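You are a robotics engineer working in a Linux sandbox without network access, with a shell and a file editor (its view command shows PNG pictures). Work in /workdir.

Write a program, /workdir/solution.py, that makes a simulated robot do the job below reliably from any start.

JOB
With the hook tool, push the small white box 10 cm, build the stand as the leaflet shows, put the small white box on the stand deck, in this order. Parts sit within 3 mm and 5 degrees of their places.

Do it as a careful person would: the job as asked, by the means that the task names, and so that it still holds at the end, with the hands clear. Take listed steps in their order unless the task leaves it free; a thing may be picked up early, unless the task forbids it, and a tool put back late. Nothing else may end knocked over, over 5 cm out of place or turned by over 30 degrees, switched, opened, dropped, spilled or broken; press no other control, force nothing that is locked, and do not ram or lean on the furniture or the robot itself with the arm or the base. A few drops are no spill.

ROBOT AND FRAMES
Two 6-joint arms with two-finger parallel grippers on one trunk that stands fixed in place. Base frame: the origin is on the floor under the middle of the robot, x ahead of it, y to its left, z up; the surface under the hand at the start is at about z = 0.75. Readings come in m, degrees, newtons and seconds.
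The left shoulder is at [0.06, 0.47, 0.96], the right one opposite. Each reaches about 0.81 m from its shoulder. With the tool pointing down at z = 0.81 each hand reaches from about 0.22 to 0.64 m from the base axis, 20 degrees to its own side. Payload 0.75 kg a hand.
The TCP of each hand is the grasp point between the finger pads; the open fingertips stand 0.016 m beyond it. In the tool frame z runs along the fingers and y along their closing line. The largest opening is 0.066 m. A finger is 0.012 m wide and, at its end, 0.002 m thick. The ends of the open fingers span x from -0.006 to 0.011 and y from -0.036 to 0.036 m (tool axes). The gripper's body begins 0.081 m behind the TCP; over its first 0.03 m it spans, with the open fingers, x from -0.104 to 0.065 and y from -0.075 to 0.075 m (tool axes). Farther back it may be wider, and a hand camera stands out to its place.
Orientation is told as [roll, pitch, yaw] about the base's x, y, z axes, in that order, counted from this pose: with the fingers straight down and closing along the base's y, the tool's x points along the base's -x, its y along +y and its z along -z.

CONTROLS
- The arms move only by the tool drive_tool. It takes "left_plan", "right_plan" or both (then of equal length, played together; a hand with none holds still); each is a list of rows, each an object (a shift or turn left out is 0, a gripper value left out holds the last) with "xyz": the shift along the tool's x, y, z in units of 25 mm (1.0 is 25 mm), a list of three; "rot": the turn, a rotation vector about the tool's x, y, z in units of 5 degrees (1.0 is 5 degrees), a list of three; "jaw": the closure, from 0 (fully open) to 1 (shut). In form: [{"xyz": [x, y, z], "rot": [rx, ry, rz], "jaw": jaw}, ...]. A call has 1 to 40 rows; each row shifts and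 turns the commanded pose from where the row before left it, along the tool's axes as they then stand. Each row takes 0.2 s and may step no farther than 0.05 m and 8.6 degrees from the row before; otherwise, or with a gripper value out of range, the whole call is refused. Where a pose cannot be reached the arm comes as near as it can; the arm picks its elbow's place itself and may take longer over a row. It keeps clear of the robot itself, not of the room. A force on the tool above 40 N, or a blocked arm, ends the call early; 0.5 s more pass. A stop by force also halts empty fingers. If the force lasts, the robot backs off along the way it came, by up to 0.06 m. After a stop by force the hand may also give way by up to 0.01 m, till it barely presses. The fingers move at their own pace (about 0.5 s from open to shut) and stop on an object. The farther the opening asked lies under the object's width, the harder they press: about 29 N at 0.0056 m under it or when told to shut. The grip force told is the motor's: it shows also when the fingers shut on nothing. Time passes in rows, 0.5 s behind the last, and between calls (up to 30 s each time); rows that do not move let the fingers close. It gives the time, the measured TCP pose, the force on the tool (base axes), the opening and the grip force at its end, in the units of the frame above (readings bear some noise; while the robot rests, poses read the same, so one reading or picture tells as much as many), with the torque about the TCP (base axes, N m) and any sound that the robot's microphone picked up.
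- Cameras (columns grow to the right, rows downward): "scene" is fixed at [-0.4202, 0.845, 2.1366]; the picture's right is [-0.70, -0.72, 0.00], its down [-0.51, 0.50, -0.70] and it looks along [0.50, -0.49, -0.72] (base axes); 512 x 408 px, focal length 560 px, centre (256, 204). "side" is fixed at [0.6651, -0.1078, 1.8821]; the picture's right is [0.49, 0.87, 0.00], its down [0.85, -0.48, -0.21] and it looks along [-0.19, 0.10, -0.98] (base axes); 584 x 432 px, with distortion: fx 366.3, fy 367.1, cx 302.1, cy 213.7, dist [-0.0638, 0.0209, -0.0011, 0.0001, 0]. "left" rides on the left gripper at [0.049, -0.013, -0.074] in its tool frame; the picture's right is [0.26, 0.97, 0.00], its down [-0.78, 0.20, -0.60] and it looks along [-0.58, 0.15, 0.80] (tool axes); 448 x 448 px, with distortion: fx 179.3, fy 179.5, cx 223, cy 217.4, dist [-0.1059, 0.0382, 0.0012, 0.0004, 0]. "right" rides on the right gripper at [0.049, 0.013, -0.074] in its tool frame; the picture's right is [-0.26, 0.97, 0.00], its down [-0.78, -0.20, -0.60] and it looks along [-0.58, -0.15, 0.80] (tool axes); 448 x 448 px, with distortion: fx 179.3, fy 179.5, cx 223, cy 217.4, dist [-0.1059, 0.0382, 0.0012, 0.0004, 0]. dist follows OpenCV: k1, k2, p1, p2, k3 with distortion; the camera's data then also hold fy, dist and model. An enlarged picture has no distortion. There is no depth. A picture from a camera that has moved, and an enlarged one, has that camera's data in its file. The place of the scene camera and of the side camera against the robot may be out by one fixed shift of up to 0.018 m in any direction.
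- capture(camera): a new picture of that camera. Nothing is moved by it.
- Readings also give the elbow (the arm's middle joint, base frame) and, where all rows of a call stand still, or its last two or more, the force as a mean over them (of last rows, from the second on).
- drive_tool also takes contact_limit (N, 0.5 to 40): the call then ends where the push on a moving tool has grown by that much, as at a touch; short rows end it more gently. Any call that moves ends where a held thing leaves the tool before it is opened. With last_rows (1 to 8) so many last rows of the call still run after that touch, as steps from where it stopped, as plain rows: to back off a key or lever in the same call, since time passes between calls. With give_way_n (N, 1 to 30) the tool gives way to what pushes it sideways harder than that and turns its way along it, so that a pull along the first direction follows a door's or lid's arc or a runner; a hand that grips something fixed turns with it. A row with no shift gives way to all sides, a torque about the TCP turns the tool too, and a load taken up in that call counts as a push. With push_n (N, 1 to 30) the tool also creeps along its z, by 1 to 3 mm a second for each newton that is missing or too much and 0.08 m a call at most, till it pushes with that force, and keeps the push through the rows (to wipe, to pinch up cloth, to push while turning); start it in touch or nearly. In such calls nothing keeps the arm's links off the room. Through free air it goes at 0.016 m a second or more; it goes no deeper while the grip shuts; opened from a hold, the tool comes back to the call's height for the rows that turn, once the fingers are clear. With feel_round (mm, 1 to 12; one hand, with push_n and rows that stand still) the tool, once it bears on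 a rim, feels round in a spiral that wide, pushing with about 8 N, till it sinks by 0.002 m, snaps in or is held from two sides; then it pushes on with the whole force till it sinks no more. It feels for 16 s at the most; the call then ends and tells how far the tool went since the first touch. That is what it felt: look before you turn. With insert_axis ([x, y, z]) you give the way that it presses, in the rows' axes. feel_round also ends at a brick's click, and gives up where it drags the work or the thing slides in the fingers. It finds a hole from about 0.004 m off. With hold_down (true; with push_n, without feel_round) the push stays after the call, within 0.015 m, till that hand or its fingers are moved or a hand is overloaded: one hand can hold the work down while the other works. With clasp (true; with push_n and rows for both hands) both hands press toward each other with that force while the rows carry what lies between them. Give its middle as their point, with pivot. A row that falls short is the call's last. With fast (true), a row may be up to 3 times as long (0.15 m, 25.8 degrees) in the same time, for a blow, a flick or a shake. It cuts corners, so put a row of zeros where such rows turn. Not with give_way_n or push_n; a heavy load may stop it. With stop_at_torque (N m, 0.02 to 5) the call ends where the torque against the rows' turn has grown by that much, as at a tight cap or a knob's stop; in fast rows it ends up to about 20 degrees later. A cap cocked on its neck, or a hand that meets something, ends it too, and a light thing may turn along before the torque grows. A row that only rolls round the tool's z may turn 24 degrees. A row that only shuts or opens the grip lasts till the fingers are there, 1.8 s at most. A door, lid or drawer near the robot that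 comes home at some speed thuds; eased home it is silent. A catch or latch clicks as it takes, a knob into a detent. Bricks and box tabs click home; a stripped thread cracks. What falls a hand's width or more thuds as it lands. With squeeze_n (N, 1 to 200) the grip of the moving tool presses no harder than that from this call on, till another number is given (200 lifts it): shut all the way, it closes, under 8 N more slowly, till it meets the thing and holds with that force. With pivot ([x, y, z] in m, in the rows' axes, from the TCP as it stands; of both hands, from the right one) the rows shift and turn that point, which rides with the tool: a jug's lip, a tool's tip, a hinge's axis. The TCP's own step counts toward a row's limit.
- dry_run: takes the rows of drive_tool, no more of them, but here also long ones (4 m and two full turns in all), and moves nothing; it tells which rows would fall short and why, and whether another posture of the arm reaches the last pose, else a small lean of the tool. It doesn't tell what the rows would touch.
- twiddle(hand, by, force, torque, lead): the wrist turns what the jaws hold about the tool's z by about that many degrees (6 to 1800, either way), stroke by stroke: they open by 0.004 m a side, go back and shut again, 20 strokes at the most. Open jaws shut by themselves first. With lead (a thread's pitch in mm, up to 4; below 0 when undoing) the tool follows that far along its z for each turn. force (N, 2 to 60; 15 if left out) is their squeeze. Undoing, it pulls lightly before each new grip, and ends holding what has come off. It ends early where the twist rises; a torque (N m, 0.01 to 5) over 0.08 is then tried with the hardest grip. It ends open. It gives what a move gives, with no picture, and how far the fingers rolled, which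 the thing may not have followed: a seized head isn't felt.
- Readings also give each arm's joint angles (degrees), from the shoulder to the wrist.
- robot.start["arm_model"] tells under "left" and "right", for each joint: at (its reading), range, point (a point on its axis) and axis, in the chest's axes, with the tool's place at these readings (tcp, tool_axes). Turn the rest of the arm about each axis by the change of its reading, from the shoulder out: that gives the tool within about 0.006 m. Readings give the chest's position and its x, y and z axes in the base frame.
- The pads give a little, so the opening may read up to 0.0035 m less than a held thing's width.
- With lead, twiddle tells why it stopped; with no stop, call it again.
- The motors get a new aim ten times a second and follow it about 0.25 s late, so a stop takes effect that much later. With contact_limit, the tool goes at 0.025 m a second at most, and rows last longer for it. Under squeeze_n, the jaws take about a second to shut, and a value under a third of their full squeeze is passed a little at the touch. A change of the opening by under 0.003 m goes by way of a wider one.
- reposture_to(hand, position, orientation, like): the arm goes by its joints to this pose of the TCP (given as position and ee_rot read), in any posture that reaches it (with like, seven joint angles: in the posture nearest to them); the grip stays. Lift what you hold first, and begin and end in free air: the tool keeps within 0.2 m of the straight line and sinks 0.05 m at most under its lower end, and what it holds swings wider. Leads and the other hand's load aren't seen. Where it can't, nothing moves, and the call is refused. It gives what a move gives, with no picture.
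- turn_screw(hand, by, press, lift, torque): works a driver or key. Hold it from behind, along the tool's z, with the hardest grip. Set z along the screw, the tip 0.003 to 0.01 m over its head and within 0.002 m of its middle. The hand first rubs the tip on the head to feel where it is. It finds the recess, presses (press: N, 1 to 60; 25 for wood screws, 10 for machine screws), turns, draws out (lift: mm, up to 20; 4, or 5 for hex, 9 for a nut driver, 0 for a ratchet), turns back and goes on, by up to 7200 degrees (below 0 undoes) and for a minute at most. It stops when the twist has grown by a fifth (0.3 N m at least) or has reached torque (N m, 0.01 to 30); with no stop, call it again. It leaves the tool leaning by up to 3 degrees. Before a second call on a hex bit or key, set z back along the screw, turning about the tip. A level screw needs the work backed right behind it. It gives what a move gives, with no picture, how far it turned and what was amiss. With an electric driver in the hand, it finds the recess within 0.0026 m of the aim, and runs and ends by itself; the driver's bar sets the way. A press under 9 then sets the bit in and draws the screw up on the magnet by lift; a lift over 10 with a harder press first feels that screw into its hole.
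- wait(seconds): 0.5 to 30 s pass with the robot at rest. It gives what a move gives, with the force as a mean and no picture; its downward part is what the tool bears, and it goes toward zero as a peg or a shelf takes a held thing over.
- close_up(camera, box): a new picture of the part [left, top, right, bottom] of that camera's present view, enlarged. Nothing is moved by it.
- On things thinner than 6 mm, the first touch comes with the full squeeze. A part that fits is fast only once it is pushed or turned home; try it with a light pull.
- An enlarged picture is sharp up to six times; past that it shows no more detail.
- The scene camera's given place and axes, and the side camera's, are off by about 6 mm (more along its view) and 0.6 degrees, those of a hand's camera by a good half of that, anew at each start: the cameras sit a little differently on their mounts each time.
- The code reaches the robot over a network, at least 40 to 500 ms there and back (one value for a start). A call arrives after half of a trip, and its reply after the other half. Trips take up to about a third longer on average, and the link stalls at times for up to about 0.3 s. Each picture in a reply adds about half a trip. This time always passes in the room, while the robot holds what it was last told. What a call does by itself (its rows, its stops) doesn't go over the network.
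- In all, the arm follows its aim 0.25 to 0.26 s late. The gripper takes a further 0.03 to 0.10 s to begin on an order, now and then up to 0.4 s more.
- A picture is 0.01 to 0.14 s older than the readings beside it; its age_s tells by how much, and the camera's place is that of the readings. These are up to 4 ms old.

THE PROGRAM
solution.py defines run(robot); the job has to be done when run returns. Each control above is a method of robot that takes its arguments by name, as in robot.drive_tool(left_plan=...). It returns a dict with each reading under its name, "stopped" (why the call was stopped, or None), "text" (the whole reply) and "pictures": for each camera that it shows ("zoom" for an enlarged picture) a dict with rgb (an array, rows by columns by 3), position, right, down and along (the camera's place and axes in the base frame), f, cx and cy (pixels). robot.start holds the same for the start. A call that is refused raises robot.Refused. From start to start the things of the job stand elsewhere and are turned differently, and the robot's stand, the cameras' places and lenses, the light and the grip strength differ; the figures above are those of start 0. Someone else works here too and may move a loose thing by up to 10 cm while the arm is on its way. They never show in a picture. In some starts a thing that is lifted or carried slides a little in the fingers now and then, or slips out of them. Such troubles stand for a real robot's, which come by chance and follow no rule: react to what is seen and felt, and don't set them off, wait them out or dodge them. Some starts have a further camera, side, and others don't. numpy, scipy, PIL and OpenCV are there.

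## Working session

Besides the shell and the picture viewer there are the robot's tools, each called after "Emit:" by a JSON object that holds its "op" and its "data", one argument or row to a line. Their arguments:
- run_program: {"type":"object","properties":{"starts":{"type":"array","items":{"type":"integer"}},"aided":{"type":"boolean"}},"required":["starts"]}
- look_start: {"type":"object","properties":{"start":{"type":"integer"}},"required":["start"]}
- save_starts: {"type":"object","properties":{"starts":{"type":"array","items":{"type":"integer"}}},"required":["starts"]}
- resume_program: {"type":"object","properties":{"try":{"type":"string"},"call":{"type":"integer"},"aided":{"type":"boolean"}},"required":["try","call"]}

Start 0 reads:
clock: 0.0
left_position: [0.317, 0.1579, 1.0544]
left_ee_rot: [0.5, 0.4, 0.0]
left_ft_force: [0.2, -1.2, 0.0]
left_moment: [0.0, 0.0, 0.03]
left_grip_width: 0.066
left_grip_force: 0.0
left_joint angles: [50.5, 9.2, 0.0, 79.3, 0.0, 92.2, 50.4]
left_elbow: [0.1279, 0.3879, 1.2471]
right_position: [0.3316, -0.1237, 1.0157]
right_ee_rot: [-0.6, 0.4, 0.0]
right_ft_force: [0.2, -0.6, -1.1]
right_moment: [0.04, 0.01, -0.04]
right_grip_width: 0.066
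right_grip_force: 0.0
right_joint angles: [51.9, 16.7, 0.0, 76.2, 0.0, 87.9, 51.8]
right_elbow: [0.1481, -0.3569, 1.2299]
chest position: [0.0001, 0.0, 0.96]
chest axes: [[1.0, 0.0, 0.0], [0.0, 1.0, 0.0], [0.0, 0.0, 1.0]]
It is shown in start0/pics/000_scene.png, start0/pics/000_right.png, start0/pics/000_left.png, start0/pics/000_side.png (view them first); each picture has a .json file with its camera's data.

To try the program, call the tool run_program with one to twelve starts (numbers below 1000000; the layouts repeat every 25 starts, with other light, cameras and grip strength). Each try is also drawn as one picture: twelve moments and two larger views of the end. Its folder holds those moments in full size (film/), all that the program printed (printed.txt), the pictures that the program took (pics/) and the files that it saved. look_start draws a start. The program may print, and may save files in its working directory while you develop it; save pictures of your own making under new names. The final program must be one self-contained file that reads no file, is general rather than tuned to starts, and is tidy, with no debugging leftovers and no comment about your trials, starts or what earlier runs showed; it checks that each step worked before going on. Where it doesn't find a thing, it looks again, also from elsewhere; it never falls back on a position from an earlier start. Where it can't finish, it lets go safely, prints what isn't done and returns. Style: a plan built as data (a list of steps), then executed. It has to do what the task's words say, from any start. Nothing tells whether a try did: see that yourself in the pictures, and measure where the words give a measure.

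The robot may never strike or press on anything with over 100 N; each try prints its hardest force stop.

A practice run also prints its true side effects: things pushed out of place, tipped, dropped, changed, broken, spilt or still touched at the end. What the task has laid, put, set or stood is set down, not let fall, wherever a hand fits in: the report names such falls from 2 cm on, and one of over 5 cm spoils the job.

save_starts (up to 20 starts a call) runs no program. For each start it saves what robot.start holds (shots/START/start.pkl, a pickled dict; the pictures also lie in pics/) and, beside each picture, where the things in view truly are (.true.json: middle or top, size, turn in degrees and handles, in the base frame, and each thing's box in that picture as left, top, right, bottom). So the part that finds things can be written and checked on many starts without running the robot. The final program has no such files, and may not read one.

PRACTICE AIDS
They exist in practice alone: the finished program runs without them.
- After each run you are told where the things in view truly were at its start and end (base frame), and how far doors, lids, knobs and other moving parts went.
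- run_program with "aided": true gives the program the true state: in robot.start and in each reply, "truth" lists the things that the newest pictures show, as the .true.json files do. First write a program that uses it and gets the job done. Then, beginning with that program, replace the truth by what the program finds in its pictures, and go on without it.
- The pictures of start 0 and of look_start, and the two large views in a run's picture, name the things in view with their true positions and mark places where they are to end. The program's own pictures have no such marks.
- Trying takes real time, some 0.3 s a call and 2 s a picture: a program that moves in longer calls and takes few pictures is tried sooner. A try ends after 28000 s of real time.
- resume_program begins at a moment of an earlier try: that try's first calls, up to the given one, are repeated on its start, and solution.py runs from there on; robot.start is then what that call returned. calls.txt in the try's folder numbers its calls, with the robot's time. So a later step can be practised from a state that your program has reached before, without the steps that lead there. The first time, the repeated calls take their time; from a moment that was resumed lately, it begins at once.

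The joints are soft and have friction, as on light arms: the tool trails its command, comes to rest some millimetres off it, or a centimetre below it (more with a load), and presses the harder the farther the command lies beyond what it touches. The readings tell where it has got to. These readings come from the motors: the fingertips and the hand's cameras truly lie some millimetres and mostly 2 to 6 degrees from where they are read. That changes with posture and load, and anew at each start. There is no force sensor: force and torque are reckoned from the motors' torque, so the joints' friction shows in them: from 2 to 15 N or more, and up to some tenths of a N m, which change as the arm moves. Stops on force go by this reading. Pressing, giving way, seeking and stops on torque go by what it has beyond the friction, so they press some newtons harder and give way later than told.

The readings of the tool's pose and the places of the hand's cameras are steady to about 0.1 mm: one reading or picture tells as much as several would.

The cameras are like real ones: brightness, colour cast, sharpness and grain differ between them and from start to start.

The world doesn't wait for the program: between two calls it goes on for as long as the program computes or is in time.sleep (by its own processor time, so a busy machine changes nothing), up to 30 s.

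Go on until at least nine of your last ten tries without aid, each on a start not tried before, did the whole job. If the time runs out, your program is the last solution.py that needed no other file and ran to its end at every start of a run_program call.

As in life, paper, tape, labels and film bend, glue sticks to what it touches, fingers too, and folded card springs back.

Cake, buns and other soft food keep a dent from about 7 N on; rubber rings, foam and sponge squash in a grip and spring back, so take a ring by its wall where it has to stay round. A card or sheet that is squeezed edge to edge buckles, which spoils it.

```bash
cd /workdir; ls -laR . | head -50; for f in start0/pics/*.json; do echo $f; cat $f; echo; done; nproc; free -g; python3 -c "import cv2, scipy, numpy; print(cv2.__version__, scipy.__version__, numpy.__version__)"
```

```text
.:
total 16
drwxr-xr-x  4 agent agent 4096 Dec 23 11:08 .
drwxr-xr-x 22 root  root  4096 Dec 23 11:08 ..
drwxr-xr-x  2 agent agent 4096 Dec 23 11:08 pics
drwxr-xr-x  3 agent agent 4096 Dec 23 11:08 start0

./pics:
total 8
drwxr-xr-x 2 agent agent 4096 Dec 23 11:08 .
drwxr-xr-x 4 agent agent 4096 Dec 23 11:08 ..

./start0:
total 12
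drwxr-xr-x 3 agent agent 4096 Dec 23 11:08 .
drwxr-xr-x 4 agent agent 4096 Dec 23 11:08 ..
drwxr-xr-x 2 agent agent 4096 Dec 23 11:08 pics

./start0/pics:
total 1324
drwxr-xr-x 2 agent agent   4096 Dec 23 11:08 .
drwxr-xr-x 3 agent agent   4096 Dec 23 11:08 ..
-rw-r--r-- 1 agent agent    273 Jan  1  1970 000_left.json
-rw-r--r-- 1 agent agent 314309 Jan  1  1970 000_left.png
-rw-r--r-- 1 agent agent    279 Jan  1  1970 000_right.json
-rw-r--r-- 1 agent agent 263733 Jan  1  1970 000_right.png
-rw-r--r-- 1 agent agent    198 Jan  1  1970 000_scene.json
-rw-r--r-- 1 agent agent 329927 Jan  1  1970 000_scene.png
-rw-r--r-- 1 agent agent    277 Jan  1  1970 000_side.json
-rw-r--r-- 1 agent agent 414337 Jan  1  1970 000_side.png
start0/pics/000_left.json
{"position": [0.27, 0.1438, 1.1286], "right": [-0.2551, 0.9669, 0.0101], "down": [0.7807, 0.1998, 0.592], "along": [0.5704, 0.1589, -0.8059], "f": 179.3, "cx": 223.0, "cy": 217.4, "fy": 179.5, "dist": [-0.1059, 0.0382, 0.0012, 0.0004, 0], "model": "radial", "age_s": 0.027}
start0/pics/000_right.json
{"position": [0.2849, -0.1108, 1.0902], "right": [0.2549, 0.9668, -0.0133], "down": [0.7807, -0.1977, 0.5929], "along": [0.5706, -0.1615, -0.8052], "f": 179.3, "cx": 223.0, "cy": 217.4, "fy": 179.5, "dist": [-0.1059, 0.0382, 0.0012, 0.0004, 0], "model": "radial", "age_s": 0.033}
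start0/pics/000_scene.json
{"position": [-0.4202, 0.845, 2.1366], "right": [-0.6982, -0.7159, 0.0], "down": [-0.5144, 0.5016, -0.6956], "along": [0.498, -0.4856, -0.7184], "f": 560.5, "cx": 256.0, "cy": 204.0, "age_s": 0.032}
start0/pics/000_side.json
{"position": [0.6651, -0.1078, 1.8821], "right": [0.4867, 0.8736, 0.0], "down": [0.8537, -0.4757, -0.2119], "along": [-0.1851, 0.1031, -0.9773], "f": 366.3, "cx": 302.1, "cy": 213.7, "fy": 367.1, "dist": [-0.0638, 0.0209, -0.0011, 0.0001, 0], "model": "radial", "age_s": 0.019}
2
               total        used        free      shared  buff/cache   available
Mem:               3           0           3           0           0           3
Swap:              0           0           0
4.12.0 1.16.1 2.3.5
```

View /workdir/start0/pics/000_scene.png

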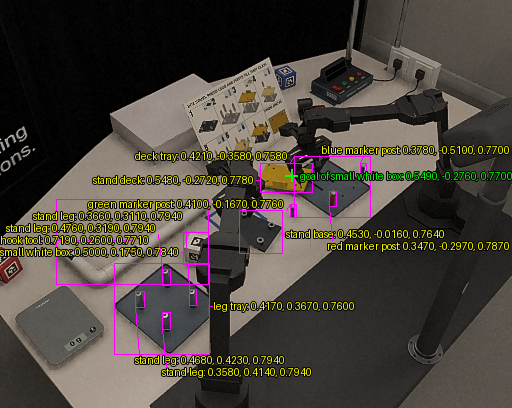

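View /workdir/start0/pics/000_right.png

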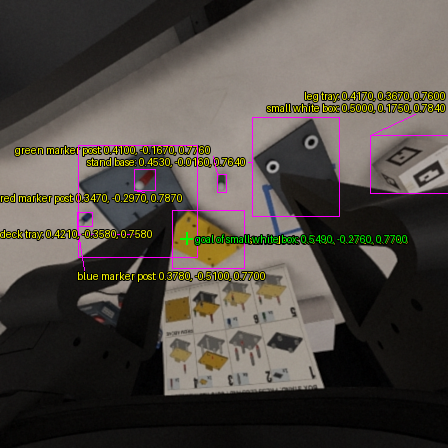

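View /workdir/start0/pics/000_left.png

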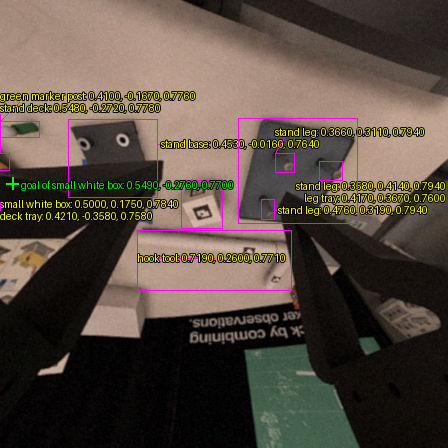

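View /workdir/start0/pics/000_side.png

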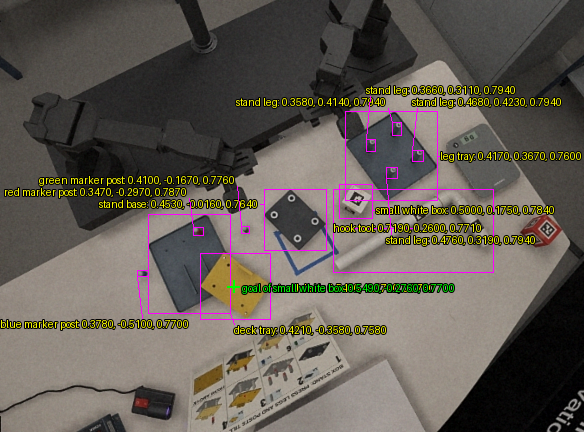

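Emit:
{"op": "save_starts", "data": {
  "starts": [0,1,2,3,4,5,6,7,8,9,10,11,12,13,14,15,16,17,18,19]
}}

```text
shots/0: start.pkl, pics/000_scene.true.json, pics/000_right.true.json, pics/000_left.true.json, pics/000_side.true.json
shots/1: start.pkl, pics/000_scene.true.json, pics/000_right.true.json, pics/000_left.true.json, pics/000_side.true.json
shots/2: start.pkl, pics/000_scene.true.json, pics/000_right.true.json, pics/000_left.true.json, pics/000_side.true.json
shots/3: start.pkl, pics/000_scene.true.json, pics/000_right.true.json, pics/000_left.true.json, pics/000_side.true.json
shots/4: start.pkl, pics/000_scene.true.json, pics/000_right.true.json, pics/000_left.true.json, pics/000_side.true.json
shots/5: start.pkl, pics/000_scene.true.json, pics/000_right.true.json, pics/000_left.true.json, pics/000_side.true.json
shots/6: start.pkl, pics/000_scene.true.json, pics/000_right.true.json, pics/000_left.true.json, pics/000_side.true.json
shots/7: start.pkl, pics/000_scene.true.json, pics/000_right.true.json, pics/000_left.true.json, pics/000_side.true.json
shots/8: start.pkl, pics/000_scene.true.json, pics/000_right.true.json, pics/000_left.true.json, pics/000_side.true.json
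shots/9: start.pkl, pics/000_scene.true.json, pics/000_right.true.json, pics/000_left.true.json, pics/000_side.true.json
shots/10: start.pkl, pics/000_scene.true.json, pics/000_right.true.json, pics/000_left.true.json, pics/000_side.true.json
shots/11: start.pkl, pics/000_scene.true.json, pics/000_right.true.json, pics/000_left.true.json, pics/000_side.true.json
shots/12: start.pkl, pics/000_scene.true.json, pics/000_right.true.json, pics/000_left.true.json, pics/000_side.true.json
shots/13: start.pkl, pics/000_scene.true.json, pics/000_right.true.json, pics/000_left.true.json, pics/000_side.true.json
shots/14: start.pkl, pics/000_scene.true.json, pics/000_right.true.json, pics/000_left.true.json, pics/000_side.true.json
shots/15: start.pkl, pics/000_scene.true.json, pics/000_right.true.json, pics/000_left.true.json, pics/000_side.true.json
shots/16: start.pkl, pics/000_scene.true.json, pics/000_right.true.json, pics/000_left.true.json, pics/000_side.true.json
shots/17: start.pkl, pics/000_scene.true.json, pics/000_right.true.json, pics/000_left.true.json, pics/000_side.true.json
shots/18: start.pkl, pics/000_scene.true.json, pics/000_right.true.json, pics/000_left.true.json, pics/000_side.true.json
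shots/19: start.pkl, pics/000_scene.true.json, pics/000_right.true.json, pics/000_left.true.json, pics/000_side.true.json
```

```bash
cd /workdir; ls -R shots | head -40; cat shots/0/pics/*scene.true.json
```

```text
shots:
0
1
10
11
12
13
14
15
16
17
18
19
2
3
4
5
6
7
8
9

shots/0:
pics
start.pkl

shots/0/pics:
000_left.json
000_left.png
000_left.true.json
000_right.json
000_right.png
000_right.true.json
000_scene.json
000_scene.png
000_scene.true.json
000_side.json
000_side.png
000_side.true.json

{"time_s": 0.0, "things": [{"name": "hook tool", "centre": [0.719, 0.26, 0.771], "size": [0.463, 0.213, 0.046], "yaw": -87.0, "tilt": 1, "foot_top_z": [0.746, 0.797], "box": [56, 199, 208, 284]}, {"name": "small white box", "centre": [0.5, 0.175, 0.784], "size": [0.068, 0.068, 0.068], "yaw": -61.0, "tilt": 0, "foot_top_z": [0.75, 0.818], "box": [183, 232, 208, 264]}, {"name": "stand base", "centre": [0.453, -0.016, 0.764], "size": [0.16, 0.12, 0.028], "yaw": 16.0, "tilt": 0, "foot_top_z": [0.75, 0.778], "box": [239, 210, 282, 253]}, {"name": "stand deck", "centre": [0.548, -0.272, 0.778], "size": [0.172, 0.124, 0.032], "yaw": 27.0, "tilt": 7, "foot_top_z": [0.75, 0.807], "box": [260, 163, 312, 192]}, {"name": "stand leg", "centre": [0.468, 0.423, 0.794], "size": [0.018, 0.018, 0.076], "yaw": -85.0, "tilt": 0, "foot_top_z": [0.756, 0.832], "box": [135, 291, 144, 307]}, {"name": "stand leg", "centre": [0.476, 0.319, 0.794], "size": [0.018, 0.018, 0.076], "yaw": -85.0, "tilt": 0, "foot_top_z": [0.756, 0.832], "box": [162, 269, 170, 285]}, {"name": "stand leg", "centre": [0.358, 0.414, 0.794], "size": [0.018, 0.018, 0.076], "yaw": -85.0, "tilt": 0, "foot_top_z": [0.756, 0.832], "box": [162, 312, 170, 329]}, {"name": "stand leg", "centre": [0.366, 0.311, 0.794], "size": [0.018,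 0.018, 0.076], "yaw": -85.0, "tilt": 0, "foot_top_z": [0.756, 0.832], "box": [189, 289, 196, 305]}, {"name": "red marker post", "centre": [0.347, -0.297, 0.787], "size": [0.016, 0.016, 0.066], "yaw": -91.0, "tilt": 0, "foot_top_z": [0.754, 0.82], "box": [329, 191, 336, 206]}, {"name": "green marker post", "centre": [0.41, -0.167, 0.776], "size": [0.016, 0.016, 0.053], "yaw": -47.0, "tilt": 0, "foot_top_z": [0.75, 0.803], "box": [290, 204, 296, 217]}, {"name": "blue marker post", "centre": [0.378, -0.51, 0.77], "size": [0.016, 0.016, 0.041], "yaw": -25.0, "tilt": 0, "foot_top_z": [0.75, 0.791], "box": [360, 163, 366, 174]}, {"name": "stand deck", "top": [0.549, -0.276, 0.77], "size": [0.092, 0.092], "yaw": 27.0}, {"name": "deck tray", "centre": [0.421, -0.358, 0.758], "size": [0.21, 0.24, 0.016], "yaw": -91.0, "tilt": 0, "foot_top_z": [0.75, 0.766], "box": [294, 156, 370, 217]}, {"name": "leg tray", "centre": [0.417, 0.367, 0.76], "size": [0.21, 0.24, 0.02], "yaw": -85.0, "tilt": 0, "foot_top_z": [0.75, 0.77], "box": [114, 263, 209, 354]}]}
```

Emit:
{"op": "save_starts", "data": {
  "starts": [20,21,22,23,24,25,26,27,28,29]
}}

```text
shots/20: start.pkl, pics/000_scene.true.json, pics/000_right.true.json, pics/000_left.true.json, pics/000_side.true.json
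shots/21: start.pkl, pics/000_scene.true.json, pics/000_right.true.json, pics/000_left.true.json, pics/000_side.true.json
shots/22: start.pkl, pics/000_scene.true.json, pics/000_right.true.json, pics/000_left.true.json, pics/000_side.true.json
shots/23: start.pkl, pics/000_scene.true.json, pics/000_right.true.json, pics/000_left.true.json, pics/000_side.true.json
shots/24: start.pkl, pics/000_scene.true.json, pics/000_right.true.json, pics/000_left.true.json, pics/000_side.true.json
shots/25: start.pkl, pics/000_scene.true.json, pics/000_right.true.json, pics/000_left.true.json, pics/000_side.true.json
shots/26: start.pkl, pics/000_scene.true.json, pics/000_right.true.json, pics/000_left.true.json, pics/000_side.true.json
shots/27: start.pkl, pics/000_scene.true.json, pics/000_right.true.json, pics/000_left.true.json, pics/000_side.true.json
shots/28: start.pkl, pics/000_scene.true.json, pics/000_right.true.json, pics/000_left.true.json, pics/000_side.true.json
shots/29: start.pkl, pics/000_scene.true.json, pics/000_right.true.json, pics/000_left.true.json, pics/000_side.true.json
```

```bash
cd /workdir; python3 -c "
import pickle, numpy as np
s=pickle.load(open('shots/0/start.pkl','rb'))
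for k,v in s.items():
    if k=='pictures':
        for c,p in v.items():
            print(c,{a:(b if a!='rgb' else b.shape) for a,b in p.items()})
    else: print(k,repr(v))
"
python3 - <<'E'
from PIL import Image
import glob
for cam in ['scene','side']:
    ims=[Image.open(f'/workdir/shots/{i}/pics/000_{cam}.png') for i in range(12)]
    w,h=600,440
    M=Image.new('RGB',(w*3,h*4))
    for i,im in enumerate(ims): M.paste(im,((i%3)*w,(i//3)*h))
    M.save(f'/tmp/m_{cam}.png')
    print([im.size for im in ims])
E
```

```text
stopped None
text 'clock: 0.0\nleft_position: [0.317, 0.1579, 1.0544]\nleft_ee_rot: [0.5, 0.4, 0.0]\nleft_ft_force: [0.2, -1.2, 0.0]\nleft_moment: [0.0, 0.0, 0.03]\nleft_grip_width: 0.066\nleft_grip_force: 0.0\nleft_joint angles: [50.5, 9.2, 0.0, 79.3, 0.0, 92.2, 50.4]\nleft_elbow: [0.1279, 0.3879, 1.2471]\nright_position: [0.3316, -0.1237, 1.0157]\nright_ee_rot: [-0.6, 0.4, 0.0]\nright_ft_force: [0.2, -0.6, -1.1]\nright_moment: [0.04, 0.01, -0.04]\nright_grip_width: 0.066\nright_grip_force: 0.0\nright_joint angles: [51.9, 16.7, 0.0, 76.2, 0.0, 87.9, 51.8]\nright_elbow: [0.1481, -0.3569, 1.2299]\nchest position: [0.0001, 0.0, 0.96]\nchest axes: [[1.0, 0.0, 0.0], [0.0, 1.0, 0.0], [0.0, 0.0, 1.0]]'
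clock 0.0
left_position [0.317, 0.1579, 1.0544]
left_ee_rot [0.5, 0.4, 0.0]
left_ft_force [0.2, -1.2, 0.0]
left_moment [0.0, 0.0, 0.03]
left_grip_width 0.066
left_grip_force 0.0
left_joint angles [50.5, 9.2, 0.0, 79.3, 0.0, 92.2, 50.4]
left_elbow [0.1279, 0.3879, 1.2471]
right_position [0.3316, -0.1237, 1.0157]
right_ee_rot [-0.6, 0.4, 0.0]
right_ft_force [0.2, -0.6, -1.1]
right_moment [0.04, 0.01, -0.04]
right_grip_width 0.066
right_grip_force 0.0
right_joint angles [51.9, 16.7, 0.0, 76.2, 0.0, 87.9, 51.8]
right_elbow [0.1481, -0.3569, 1.2299]
chest position [0.0001, 0.0, 0.96]
chest axes [[1.0, 0.0, 0.0], [0.0, 1.0, 0.0], [0.0, 0.0, 1.0]]
scene {'position': array([-0.4202,  0.845 ,  2.1366]), 'right': array([-0.6982, -0.7159,  0.    ]), 'down': array([-0.5144,  0.5016, -0.6956]), 'along': array([ 0.498 , -0.4856, -0.7184]), 'f': 560.5, 'cx': 256.0, 'cy': 204.0, 'age_s': 0.032, 'rgb': (408, 512, 3)}
right {'position': array([ 0.2849, -0.1108,  1.0902]), 'right': array([ 0.2549,  0.9668, -0.0133]), 'down': array([ 0.7807, -0.1977,  0.5929]), 'along': array([ 0.5706, -0.1615, -0.8052]), 'f': 179.3, 'cx': 223.0, 'cy': 217.4, 'fy': 179.5, 'dist': array([-0.1059,  0.0382,  0.0012,  0.0004,  0.    ]), 'model': 'radial', 'age_s': 0.033, 'rgb': (448, 448, 3)}
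left {'position': array([0.27  , 0.1438, 1.1286]), 'right': array([-0.2551,  0.9669,  0.0101]), 'down': array([0.7807, 0.1998, 0.592 ]), 'along': array([ 0.5704,  0.1589, -0.8059]), 'f': 179.3, 'cx': 223.0, 'cy': 217.4, 'fy': 179.5, 'dist': array([-0.1059,  0.0382,  0.0012,  0.0004,  0.    ]), 'model': 'radial', 'age_s': 0.027, 'rgb': (448, 448, 3)}
side {'position': array([ 0.6651, -0.1078,  1.8821]), 'right': array([0.4867, 0.8736, 0.    ]), 'down': array([ 0.8537, -0.4757, -0.2119]), 'along': array([-0.1851,  0.1031, -0.9773]), 'f': 366.3, 'cx': 302.1, 'cy': 213.7, 'fy': 367.1, 'dist': array([-0.0638,  0.0209, -0.0011,  0.0001,  0.    ]), 'model': 'radial', 'age_s': 0.019, 'rgb': (432, 584, 3)}
arm_model {'left': {'at': [50.51, 9.23, 0.0, 79.34, 0.02, 92.16, 50.42], 'range': [[-175.0, 175.0], [-104.0, 70.0], [0.0, 0.0], [2.0, 178.0], [-175.0, 175.0], [-105.0, 126.0], [-175.0, 175.0]], 'point': [[0.06, 0.47, -0.048], [0.06, 0.47, 0.0], [0.06, 0.47, 0.0], [0.128, 0.3875, 0.2866], [0.2551, 0.2332, 0.2916], [0.3187, 0.1561, 0.2941], [0.3178, 0.1571, 0.1893]], 'axis': [[0.0, 0.0, -1.0], [0.7718, 0.6359, 0.0], [0.0, 0.0, 0.0], [0.7718, 0.6359, 0.0], [-0.6357, 0.7715, -0.025], [0.7718, 0.6359, -0.0004], [0.0084, -0.0096, 0.9999]], 'slides': [False, False, False, False, False, False, False], 'tcp': [0.3171, 0.158, 0.0943], 'tool_axes': [[-1.0, 0.0009, 0.0076], [0.0009, 1.0, 0.0096], [-0.0076, 0.0096, -0.9999]]}, 'right': {'at': [51.9, 16.69, 0.0, 76.19, 0.0, 87.9, 51.81], 'range': [[-175.0, 175.0], [-104.0, 70.0], [0.0, 0.0], [2.0, 178.0], [-175.0, 175.0], [-105.0, 126.0], [-175.0, 175.0]], 'point': [[0.06, -0.47, -0.0481], [0.06, -0.47, 0.0], [0.06, -0.47, 0.0], [0.1483, -0.3573, 0.2703], [0.2716, -0.2001, 0.2602], [0.3332, -0.1215, 0.2552], [0.3323, -0.1227, 0.1505]], 'axis':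 [[0.0, 0.0, 1.0], [-0.787, 0.617, 0.0], [0.0, 0.0, 0.0], [-0.787, 0.617, 0.0], [0.6162, 0.786, -0.0501], [-0.787, 0.617, -0.0001], [-0.0083, -0.0107, -0.9999]], 'slides': [False, False, False, False, False, False, False], 'tcp': [0.3316, -0.1237, 0.0555], 'tool_axes': [[-1.0, -0.0008, 0.0075], [-0.0009, 0.9999, -0.0107], [-0.0075, -0.0107, -0.9999]]}}
[(512, 408), (512, 408), (512, 408), (512, 408), (512, 408), (512, 408), (512, 408), (512, 408), (512, 408), (512, 408), (512, 408), (512, 408)]
[(584, 432), (584, 432), (584, 432), (584, 432), (584, 432), (584, 432), (584, 432), (584, 432), (584, 432), (584, 432), (584, 432), (584, 432)]
```

View /tmp/m_scene.png

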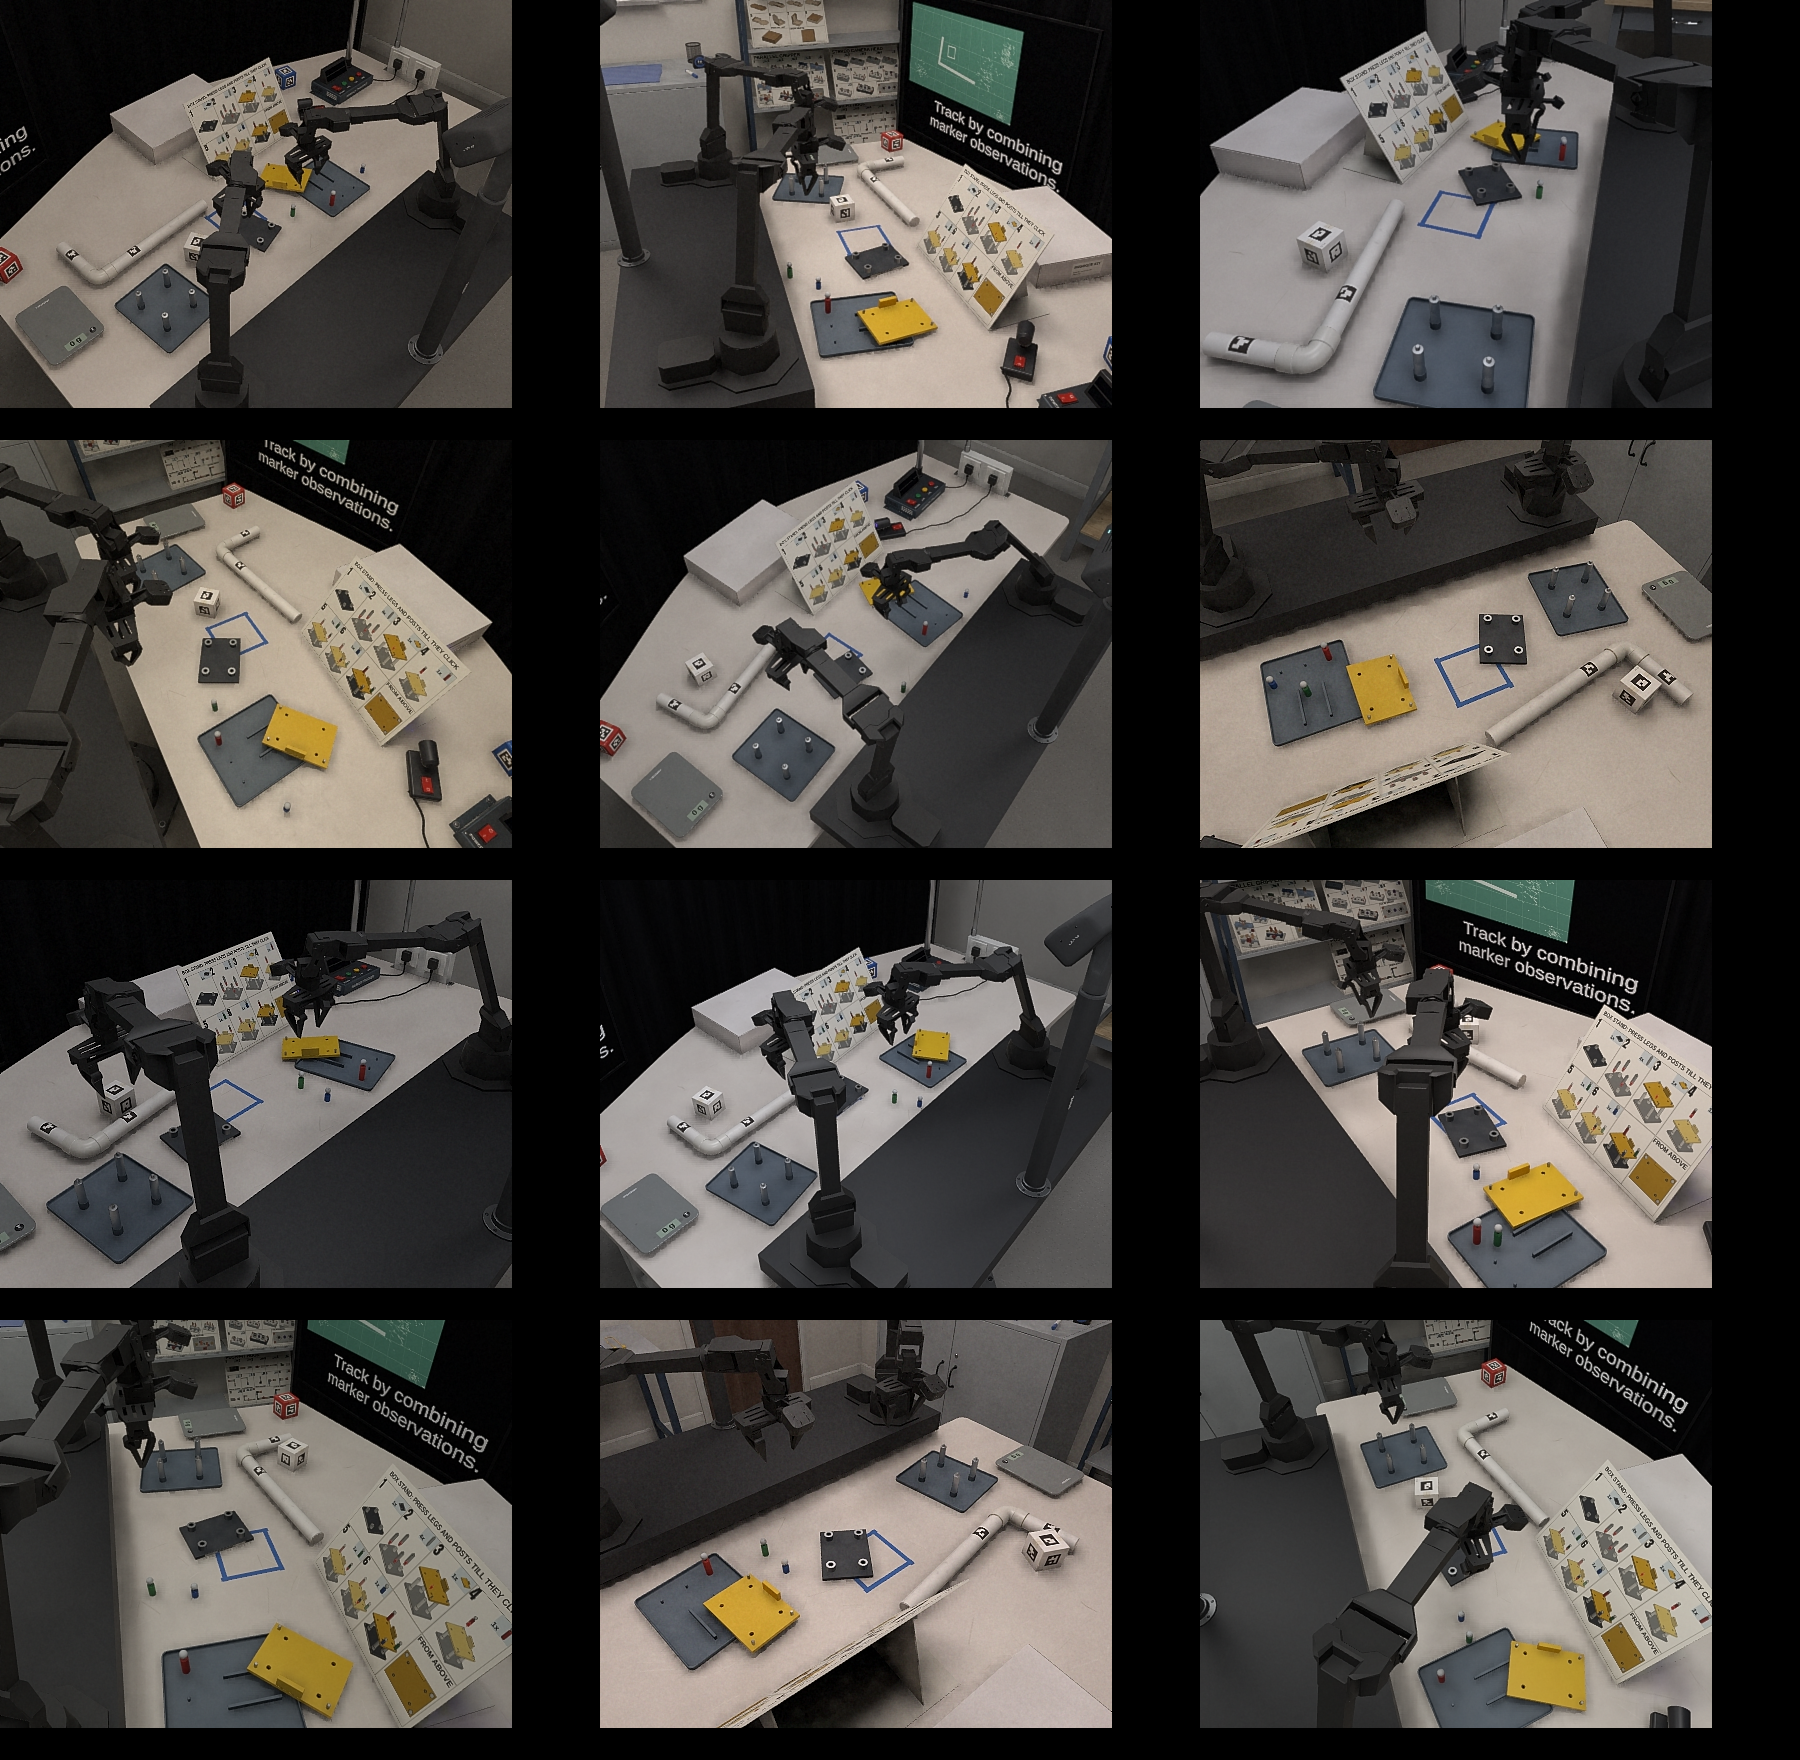

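View /tmp/m_side.png

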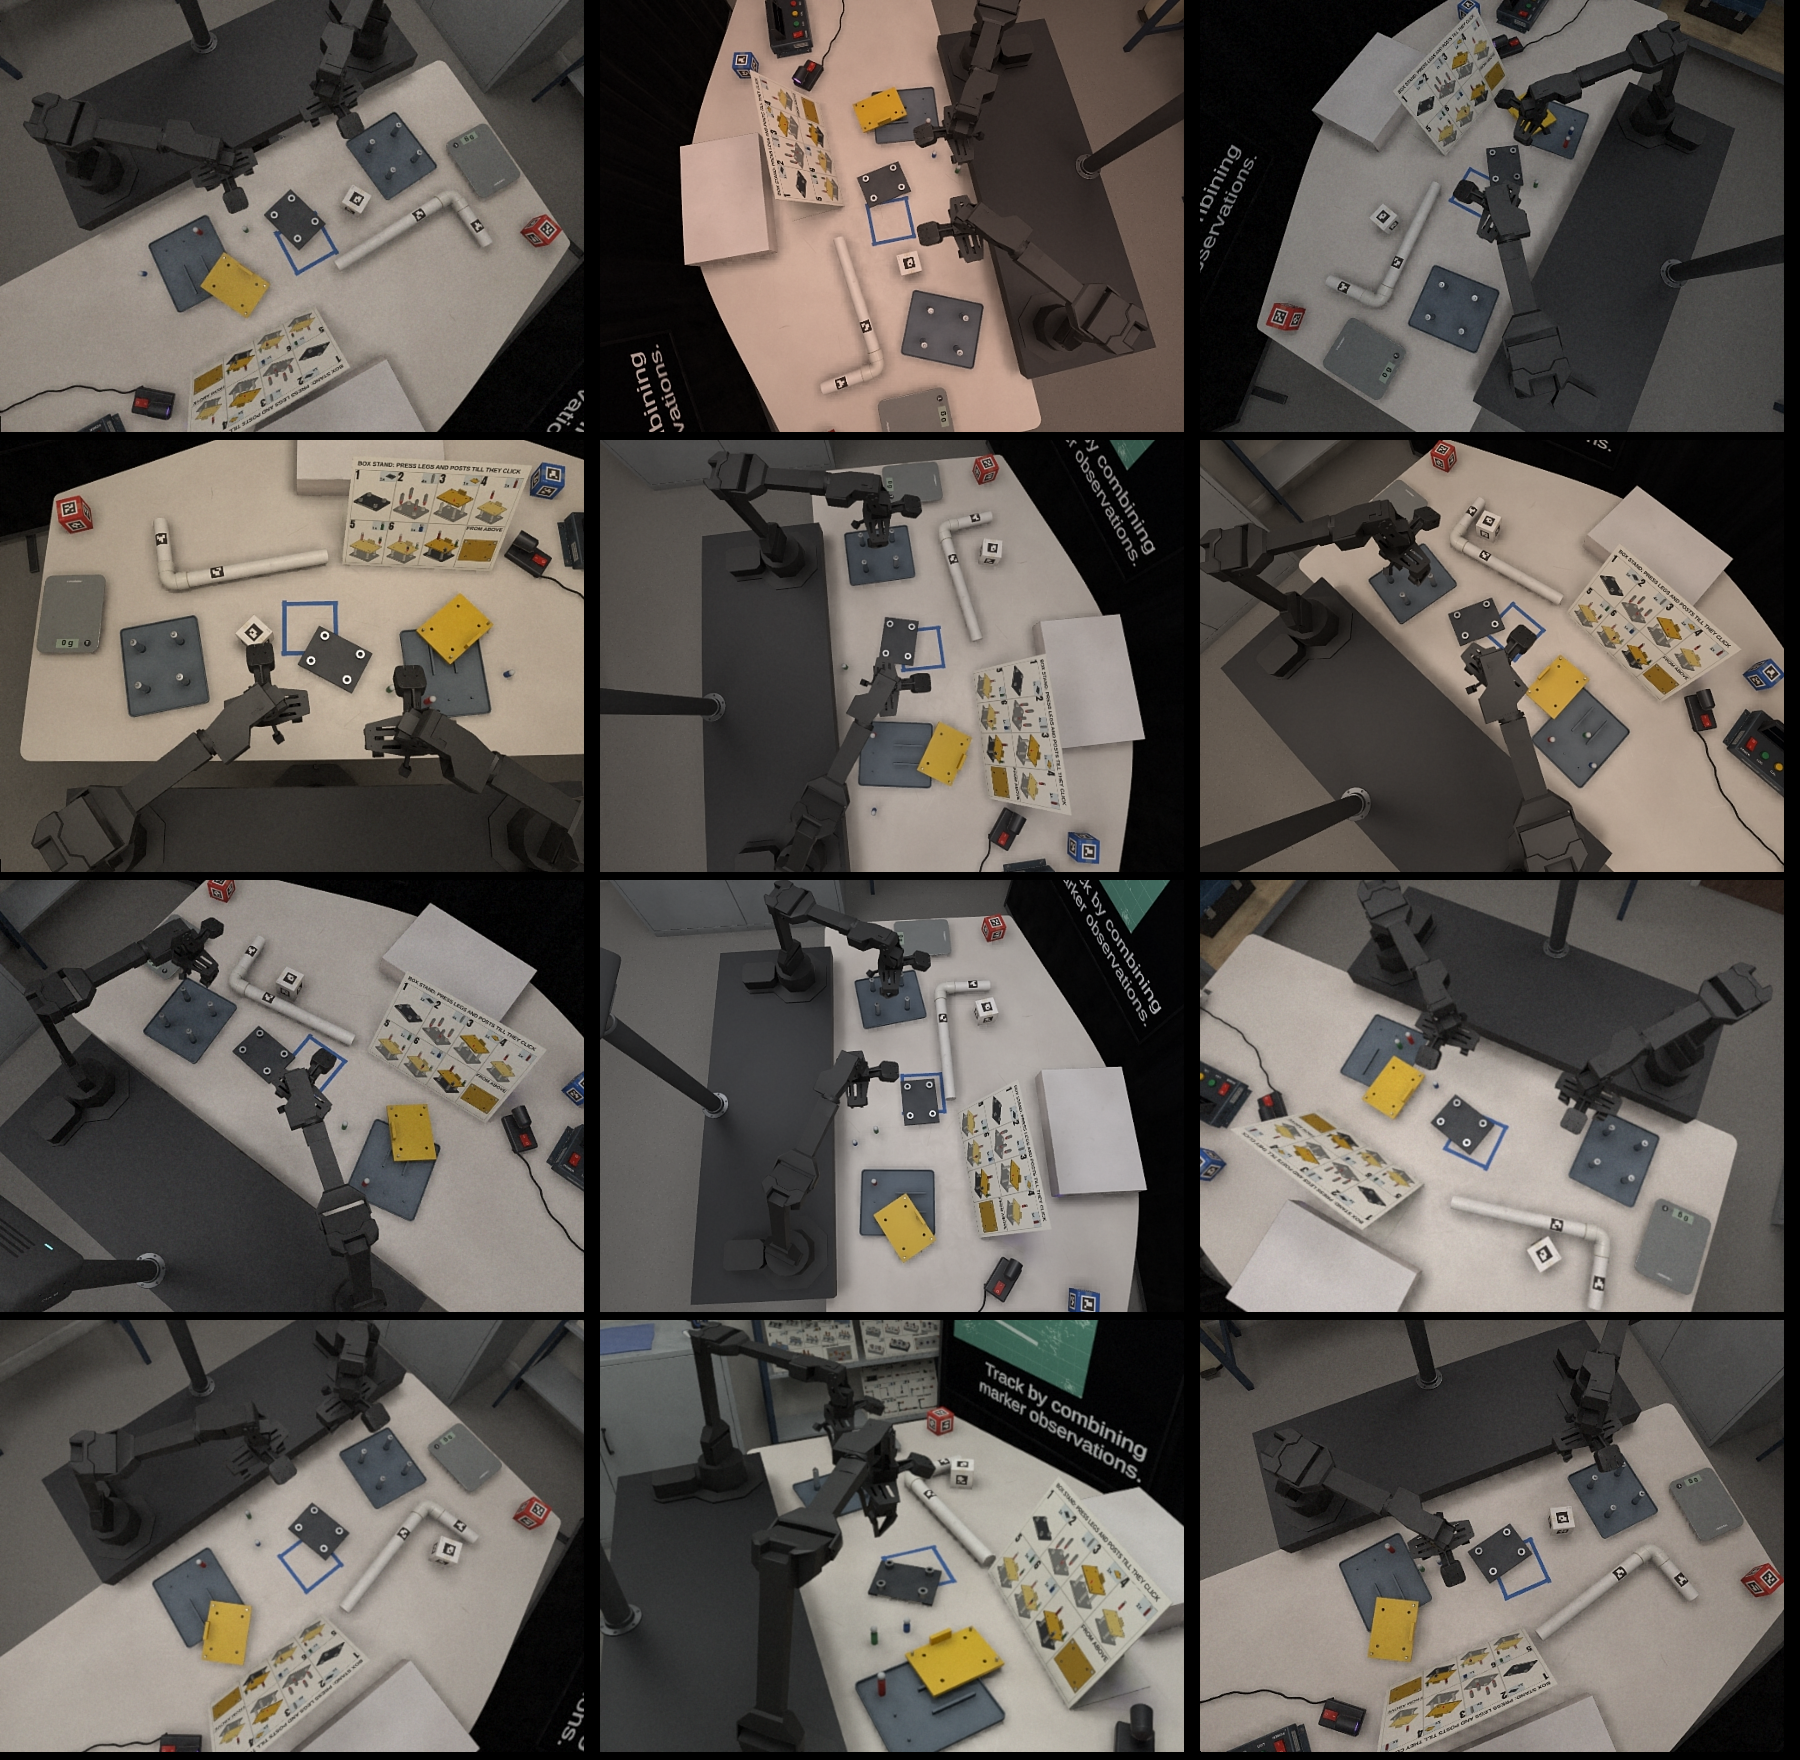

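```bash
cd /workdir; mkdir -p dev; cat > dev/common.py <<'E'
import json, pickle, glob, numpy as np
def truth(i):
    out={}
    legs=[]
    for f in glob.glob(f'/workdir/shots/{i}/pics/*.true.json'):
        for t in json.load(open(f))['things']:
            if 'centre' not in t: 
                out['goal']=t; continue
            if t['name']=='stand leg':
                if not any(np.allclose(l['centre'],t['centre']) for l in legs): legs.append(t)
            else: out[t['name']]=t
    out['legs']=legs
    return out
def start(i): return pickle.load(open(f'/workdir/shots/{i}/start.pkl','rb'))
E
python3 - <<'E'
import sys; sys.path.insert(0,'/workdir/dev')
from common import *
for nm in ['hook tool','small white box','stand base','stand deck']:
    print(nm)
    for i in range(27):
        t=truth(i).get(nm)
        print(i, t and (t['centre'],t['size'] if i<3 else '',t['yaw'],t['tilt'],t['foot_top_z'] if nm=='stand deck' else ''))
E
cat > solution.py <<'E'
import numpy as np
def run(robot):
    s = robot.start
    print(s.get('truth'))
    for box in ([300,110,480,310],[325,115,400,190],[390,160,470,240],[300,170,380,250],[350,220,430,305]):
        r = robot.close_up(camera='scene', box=box)
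    for box in ([340,10,535,135],[340,20,440,80],[430,25,530,85],[340,75,440,135],[420,75,520,135]):
        r = robot.close_up(camera='side', box=box)
    for box in ([255,255,345,335],[185,185,255,255],[190,250,260,320],[125,95,215,160],[180,135,240,185],[260,345,310,390]):
        r = robot.close_up(camera='scene', box=box)
    print(r['text'])
    print({k:(v if k!='rgb' else v.shape) for k,v in r['pictures']['zoom'].items()})
    print(r.keys())
E
```

```text
hook tool
0 ([0.719, 0.26, 0.771], [0.463, 0.213, 0.046], -87.0, 1, '')
1 ([0.721, 0.298, 0.771], [0.463, 0.213, 0.046], -82.0, 1, '')
2 ([0.683, 0.312, 0.771], [0.463, 0.213, 0.046], -84.0, 1, '')
3 ([0.828, 0.224, 0.771], '', -80.0, 1, '')
4 ([0.73, 0.376, 0.771], '', -82.0, 1, '')
5 ([0.707, 0.226, 0.771], '', -79.0, 1, '')
6 ([0.713, 0.219, 0.771], '', -80.0, 1, '')
7 ([0.66, 0.228, 0.771], '', -90.0, 1, '')
8 ([0.715, 0.298, 0.771], '', -77.0, 1, '')
9 ([0.7, 0.157, 0.771], '', -78.0, 1, '')
10 ([0.709, 0.22, 0.771], '', -81.0, 1, '')
11 ([0.72, 0.246, 0.771], '', -77.0, 1, '')
12 ([0.718, 0.279, 0.771], '', -85.0, 1, '')
13 ([0.722, 0.256, 0.771], '', -84.0, 1, '')
14 ([0.695, 0.256, 0.771], '', -79.0, 1, '')
15 ([0.711, 0.318, 0.771], '', -75.0, 1, '')
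16 ([0.699, 0.343, 0.771], '', -79.0, 1, '')
17 ([0.701, 0.354, 0.771], '', -90.0, 1, '')
18 ([0.671, 0.284, 0.771], '', -84.0, 1, '')
19 ([0.708, 0.252, 0.771], '', -82.0, 1, '')
20 ([0.751, 0.241, 0.771], '', -83.0, 1, '')
21 ([0.692, 0.278, 0.771], '', -78.0, 1, '')
22 ([0.669, 0.286, 0.771], '', -90.0, 1, '')
23 ([0.682, 0.154, 0.771], '', -81.0, 1, '')
24 ([0.653, 0.161, 0.771], '', -89.0, 1, '')
25 ([0.719, 0.26, 0.771], '', -87.0, 1, '')
26 ([0.721, 0.298, 0.771], '', -82.0, 1, '')
small white box
0 ([0.5, 0.175, 0.784], [0.068, 0.068, 0.068], -61.0, 0, '')
1 ([0.453, 0.19, 0.784], [0.068, 0.068, 0.068], 93.0, 0, '')
2 ([0.705, 0.267, 0.784], [0.068, 0.068, 0.068], -101.0, 0, '')
3 ([0.554, 0.174, 0.784], '', 46.0, 0, '')
4 ([0.774, 0.447, 0.784], '', -104.0, 0, '')
5 ([0.705, 0.349, 0.784], '', -74.0, 0, '')
6 ([0.701, 0.252, 0.784], '', -82.0, 0, '')
7 ([0.734, 0.319, 0.784], '', -80.0, 0, '')
8 ([0.702, 0.343, 0.784], '', -124.0, 0, '')
9 ([0.728, 0.272, 0.784], '', -59.0, 0, '')
10 ([0.75, 0.354, 0.784], '', -115.0, 0, '')
11 ([0.406, 0.204, 0.784], '', -106.0, 0, '')
12 ([0.691, 0.42, 0.784], '', -83.0, 0, '')
13 ([0.73, 0.286, 0.784], '', -72.0, 0, '')
14 ([0.754, 0.388, 0.784], '', -69.0, 0, '')
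15 ([0.761, 0.348, 0.784], '', -96.0, 0, '')
16 ([0.442, 0.222, 0.784], '', 135.0, 0, '')
17 ([0.732, 0.417, 0.784], '', -88.0, 0, '')
18 ([0.684, 0.392, 0.784], '', -126.0, 0, '')
19 ([0.712, 0.293, 0.784], '', -78.0, 0, '')
20 ([0.745, 0.339, 0.784], '', -74.0, 0, '')
21 ([0.715, 0.405, 0.784], '', -85.0, 0, '')
22 ([0.724, 0.303, 0.784], '', -114.0, 0, '')
23 ([0.682, 0.265, 0.784], '', -86.0, 0, '')
24 ([0.717, 0.246, 0.784], '', -71.0, 0, '')
25 ([0.5, 0.175, 0.784], '', -61.0, 0, '')
26 ([0.453, 0.19, 0.784], '', 93.0, 0, '')
stand base
0 ([0.453, -0.016, 0.764], [0.16, 0.12, 0.028], 16.0, 0, '')
1 ([0.483, -0.102, 0.764], [0.16, 0.12, 0.028], -169.0, 0, '')
2 ([0.446, -0.104, 0.764], [0.16, 0.12, 0.028], -56.0, 0, '')
3 ([0.497, -0.034, 0.764], '', 61.0, 0, '')
4 ([0.411, 0.164, 0.764], '', -104.0, 0, '')
5 ([0.423, 0.144, 0.764], '', -25.0, 0, '')
6 ([0.466, 0.172, 0.764], '', -95.0, 0, '')
7 ([0.47, -0.002, 0.764], '', -88.0, 0, '')
8 ([0.465, -0.026, 0.764], '', -104.0, 0, '')
9 ([0.426, 0.01, 0.764], '', -169.0, 0, '')
10 ([0.437, -0.012, 0.764], '', 146.0, 0, '')
11 ([0.42, -0.005, 0.764], '', -78.0, 0, '')
12 ([0.42, -0.045, 0.764], '', 124.0, 0, '')
13 ([0.414, -0.014, 0.764], '', -5.0, 0, '')
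14 ([0.404, -0.093, 0.764], '', 33.0, 0, '')
15 ([0.438, 0.177, 0.764], '', -8.0, 0, '')
16 ([0.393, 0.061, 0.764], '', -16.0, 0, '')
17 ([0.494, 0.192, 0.764], '', 97.0, 0, '')
18 ([0.407, 0.044, 0.764], '', 120.0, 0, '')
19 ([0.434, 0.046, 0.764], '', 100.0, 0, '')
20 ([0.506, 0.027, 0.764], '', -5.0, 0, '')
21 ([0.407, 0.092, 0.764], '', 96.0, 0, '')
22 ([0.419, 0.03, 0.764], '', -11.0, 0, '')
23 ([0.392, 0.083, 0.764], '', 158.0, 0, '')
24 ([0.394, -0.002, 0.764], '', 63.0, 0, '')
25 ([0.453, -0.016, 0.764], '', 16.0, 0, '')
26 ([0.483, -0.102, 0.764], '', -169.0, 0, '')
stand deck
0 ([0.548, -0.272, 0.778], [0.172, 0.124, 0.032], 27.0, 7, [0.75, 0.807])
1 ([0.446, -0.384, 0.782], [0.172, 0.124, 0.032], 10.0, 6, [0.755, 0.808])
2 ([0.463, -0.345, 0.782], [0.172, 0.124, 0.032], -30.0, 6, [0.754, 0.809])
3 ([0.577, -0.356, 0.78], '', 129.0, 6, [0.753, 0.806])
4 ([0.52, -0.23, 0.775], '', -123.0, 6, [0.75, 0.8])
5 ([0.439, -0.194, 0.773], '', -1.0, 6, [0.75, 0.796])
6 ([0.537, -0.329, 0.779], '', 41.0, 6, [0.752, 0.806])
7 ([0.393, -0.416, 0.78], '', -60.0, 2, [0.76, 0.801])
8 ([0.452, -0.275, 0.78], '', -6.0, 2, [0.761, 0.799])
9 ([0.507, -0.403, 0.777], '', 135.0, 6, [0.75, 0.804])
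10 ([0.452, -0.279, 0.781], '', 9.0, 2, [0.762, 0.8])
11 ([0.514, -0.379, 0.777], '', -29.0, 6, [0.75, 0.803])
12 ([0.428, -0.239, 0.78], '', -167.0, 2, [0.76, 0.799])
13 ([0.506, -0.271, 0.777], '', -134.0, 6, [0.75, 0.804])
14 ([0.456, -0.304, 0.782], '', 143.0, 0, [0.766, 0.798])
15 ([0.469, -0.206, 0.78], '', -148.0, 6, [0.753, 0.807])
16 ([0.42, -0.199, 0.782], '', -85.0, 2, [0.762, 0.801])
17 ([0.524, -0.242, 0.78], '', -4.0, 6, [0.753, 0.807])
18 ([0.462, -0.328, 0.782], '', 107.0, 0, [0.766, 0.798])
19 ([0.437, -0.412, 0.782], '', 59.0, 2, [0.761, 0.802])
20 ([0.475, -0.464, 0.779], '', 94.0, 2, [0.76, 0.799])
21 ([0.54, -0.175, 0.773], '', -82.0, 6, [0.75, 0.795])
22 ([0.514, -0.224, 0.773], '', -65.0, 7, [0.75, 0.796])
23 ([0.498, -0.246, 0.766], '', 176.0, 0, [0.75, 0.782])
24 ([0.516, -0.407, 0.776], '', 119.0, 6, [0.75, 0.802])
25 ([0.548, -0.272, 0.778], '', 27.0, 7, [0.75, 0.807])
26 ([0.446, -0.384, 0.782], '', 10.0, 6, [0.755, 0.808])
```

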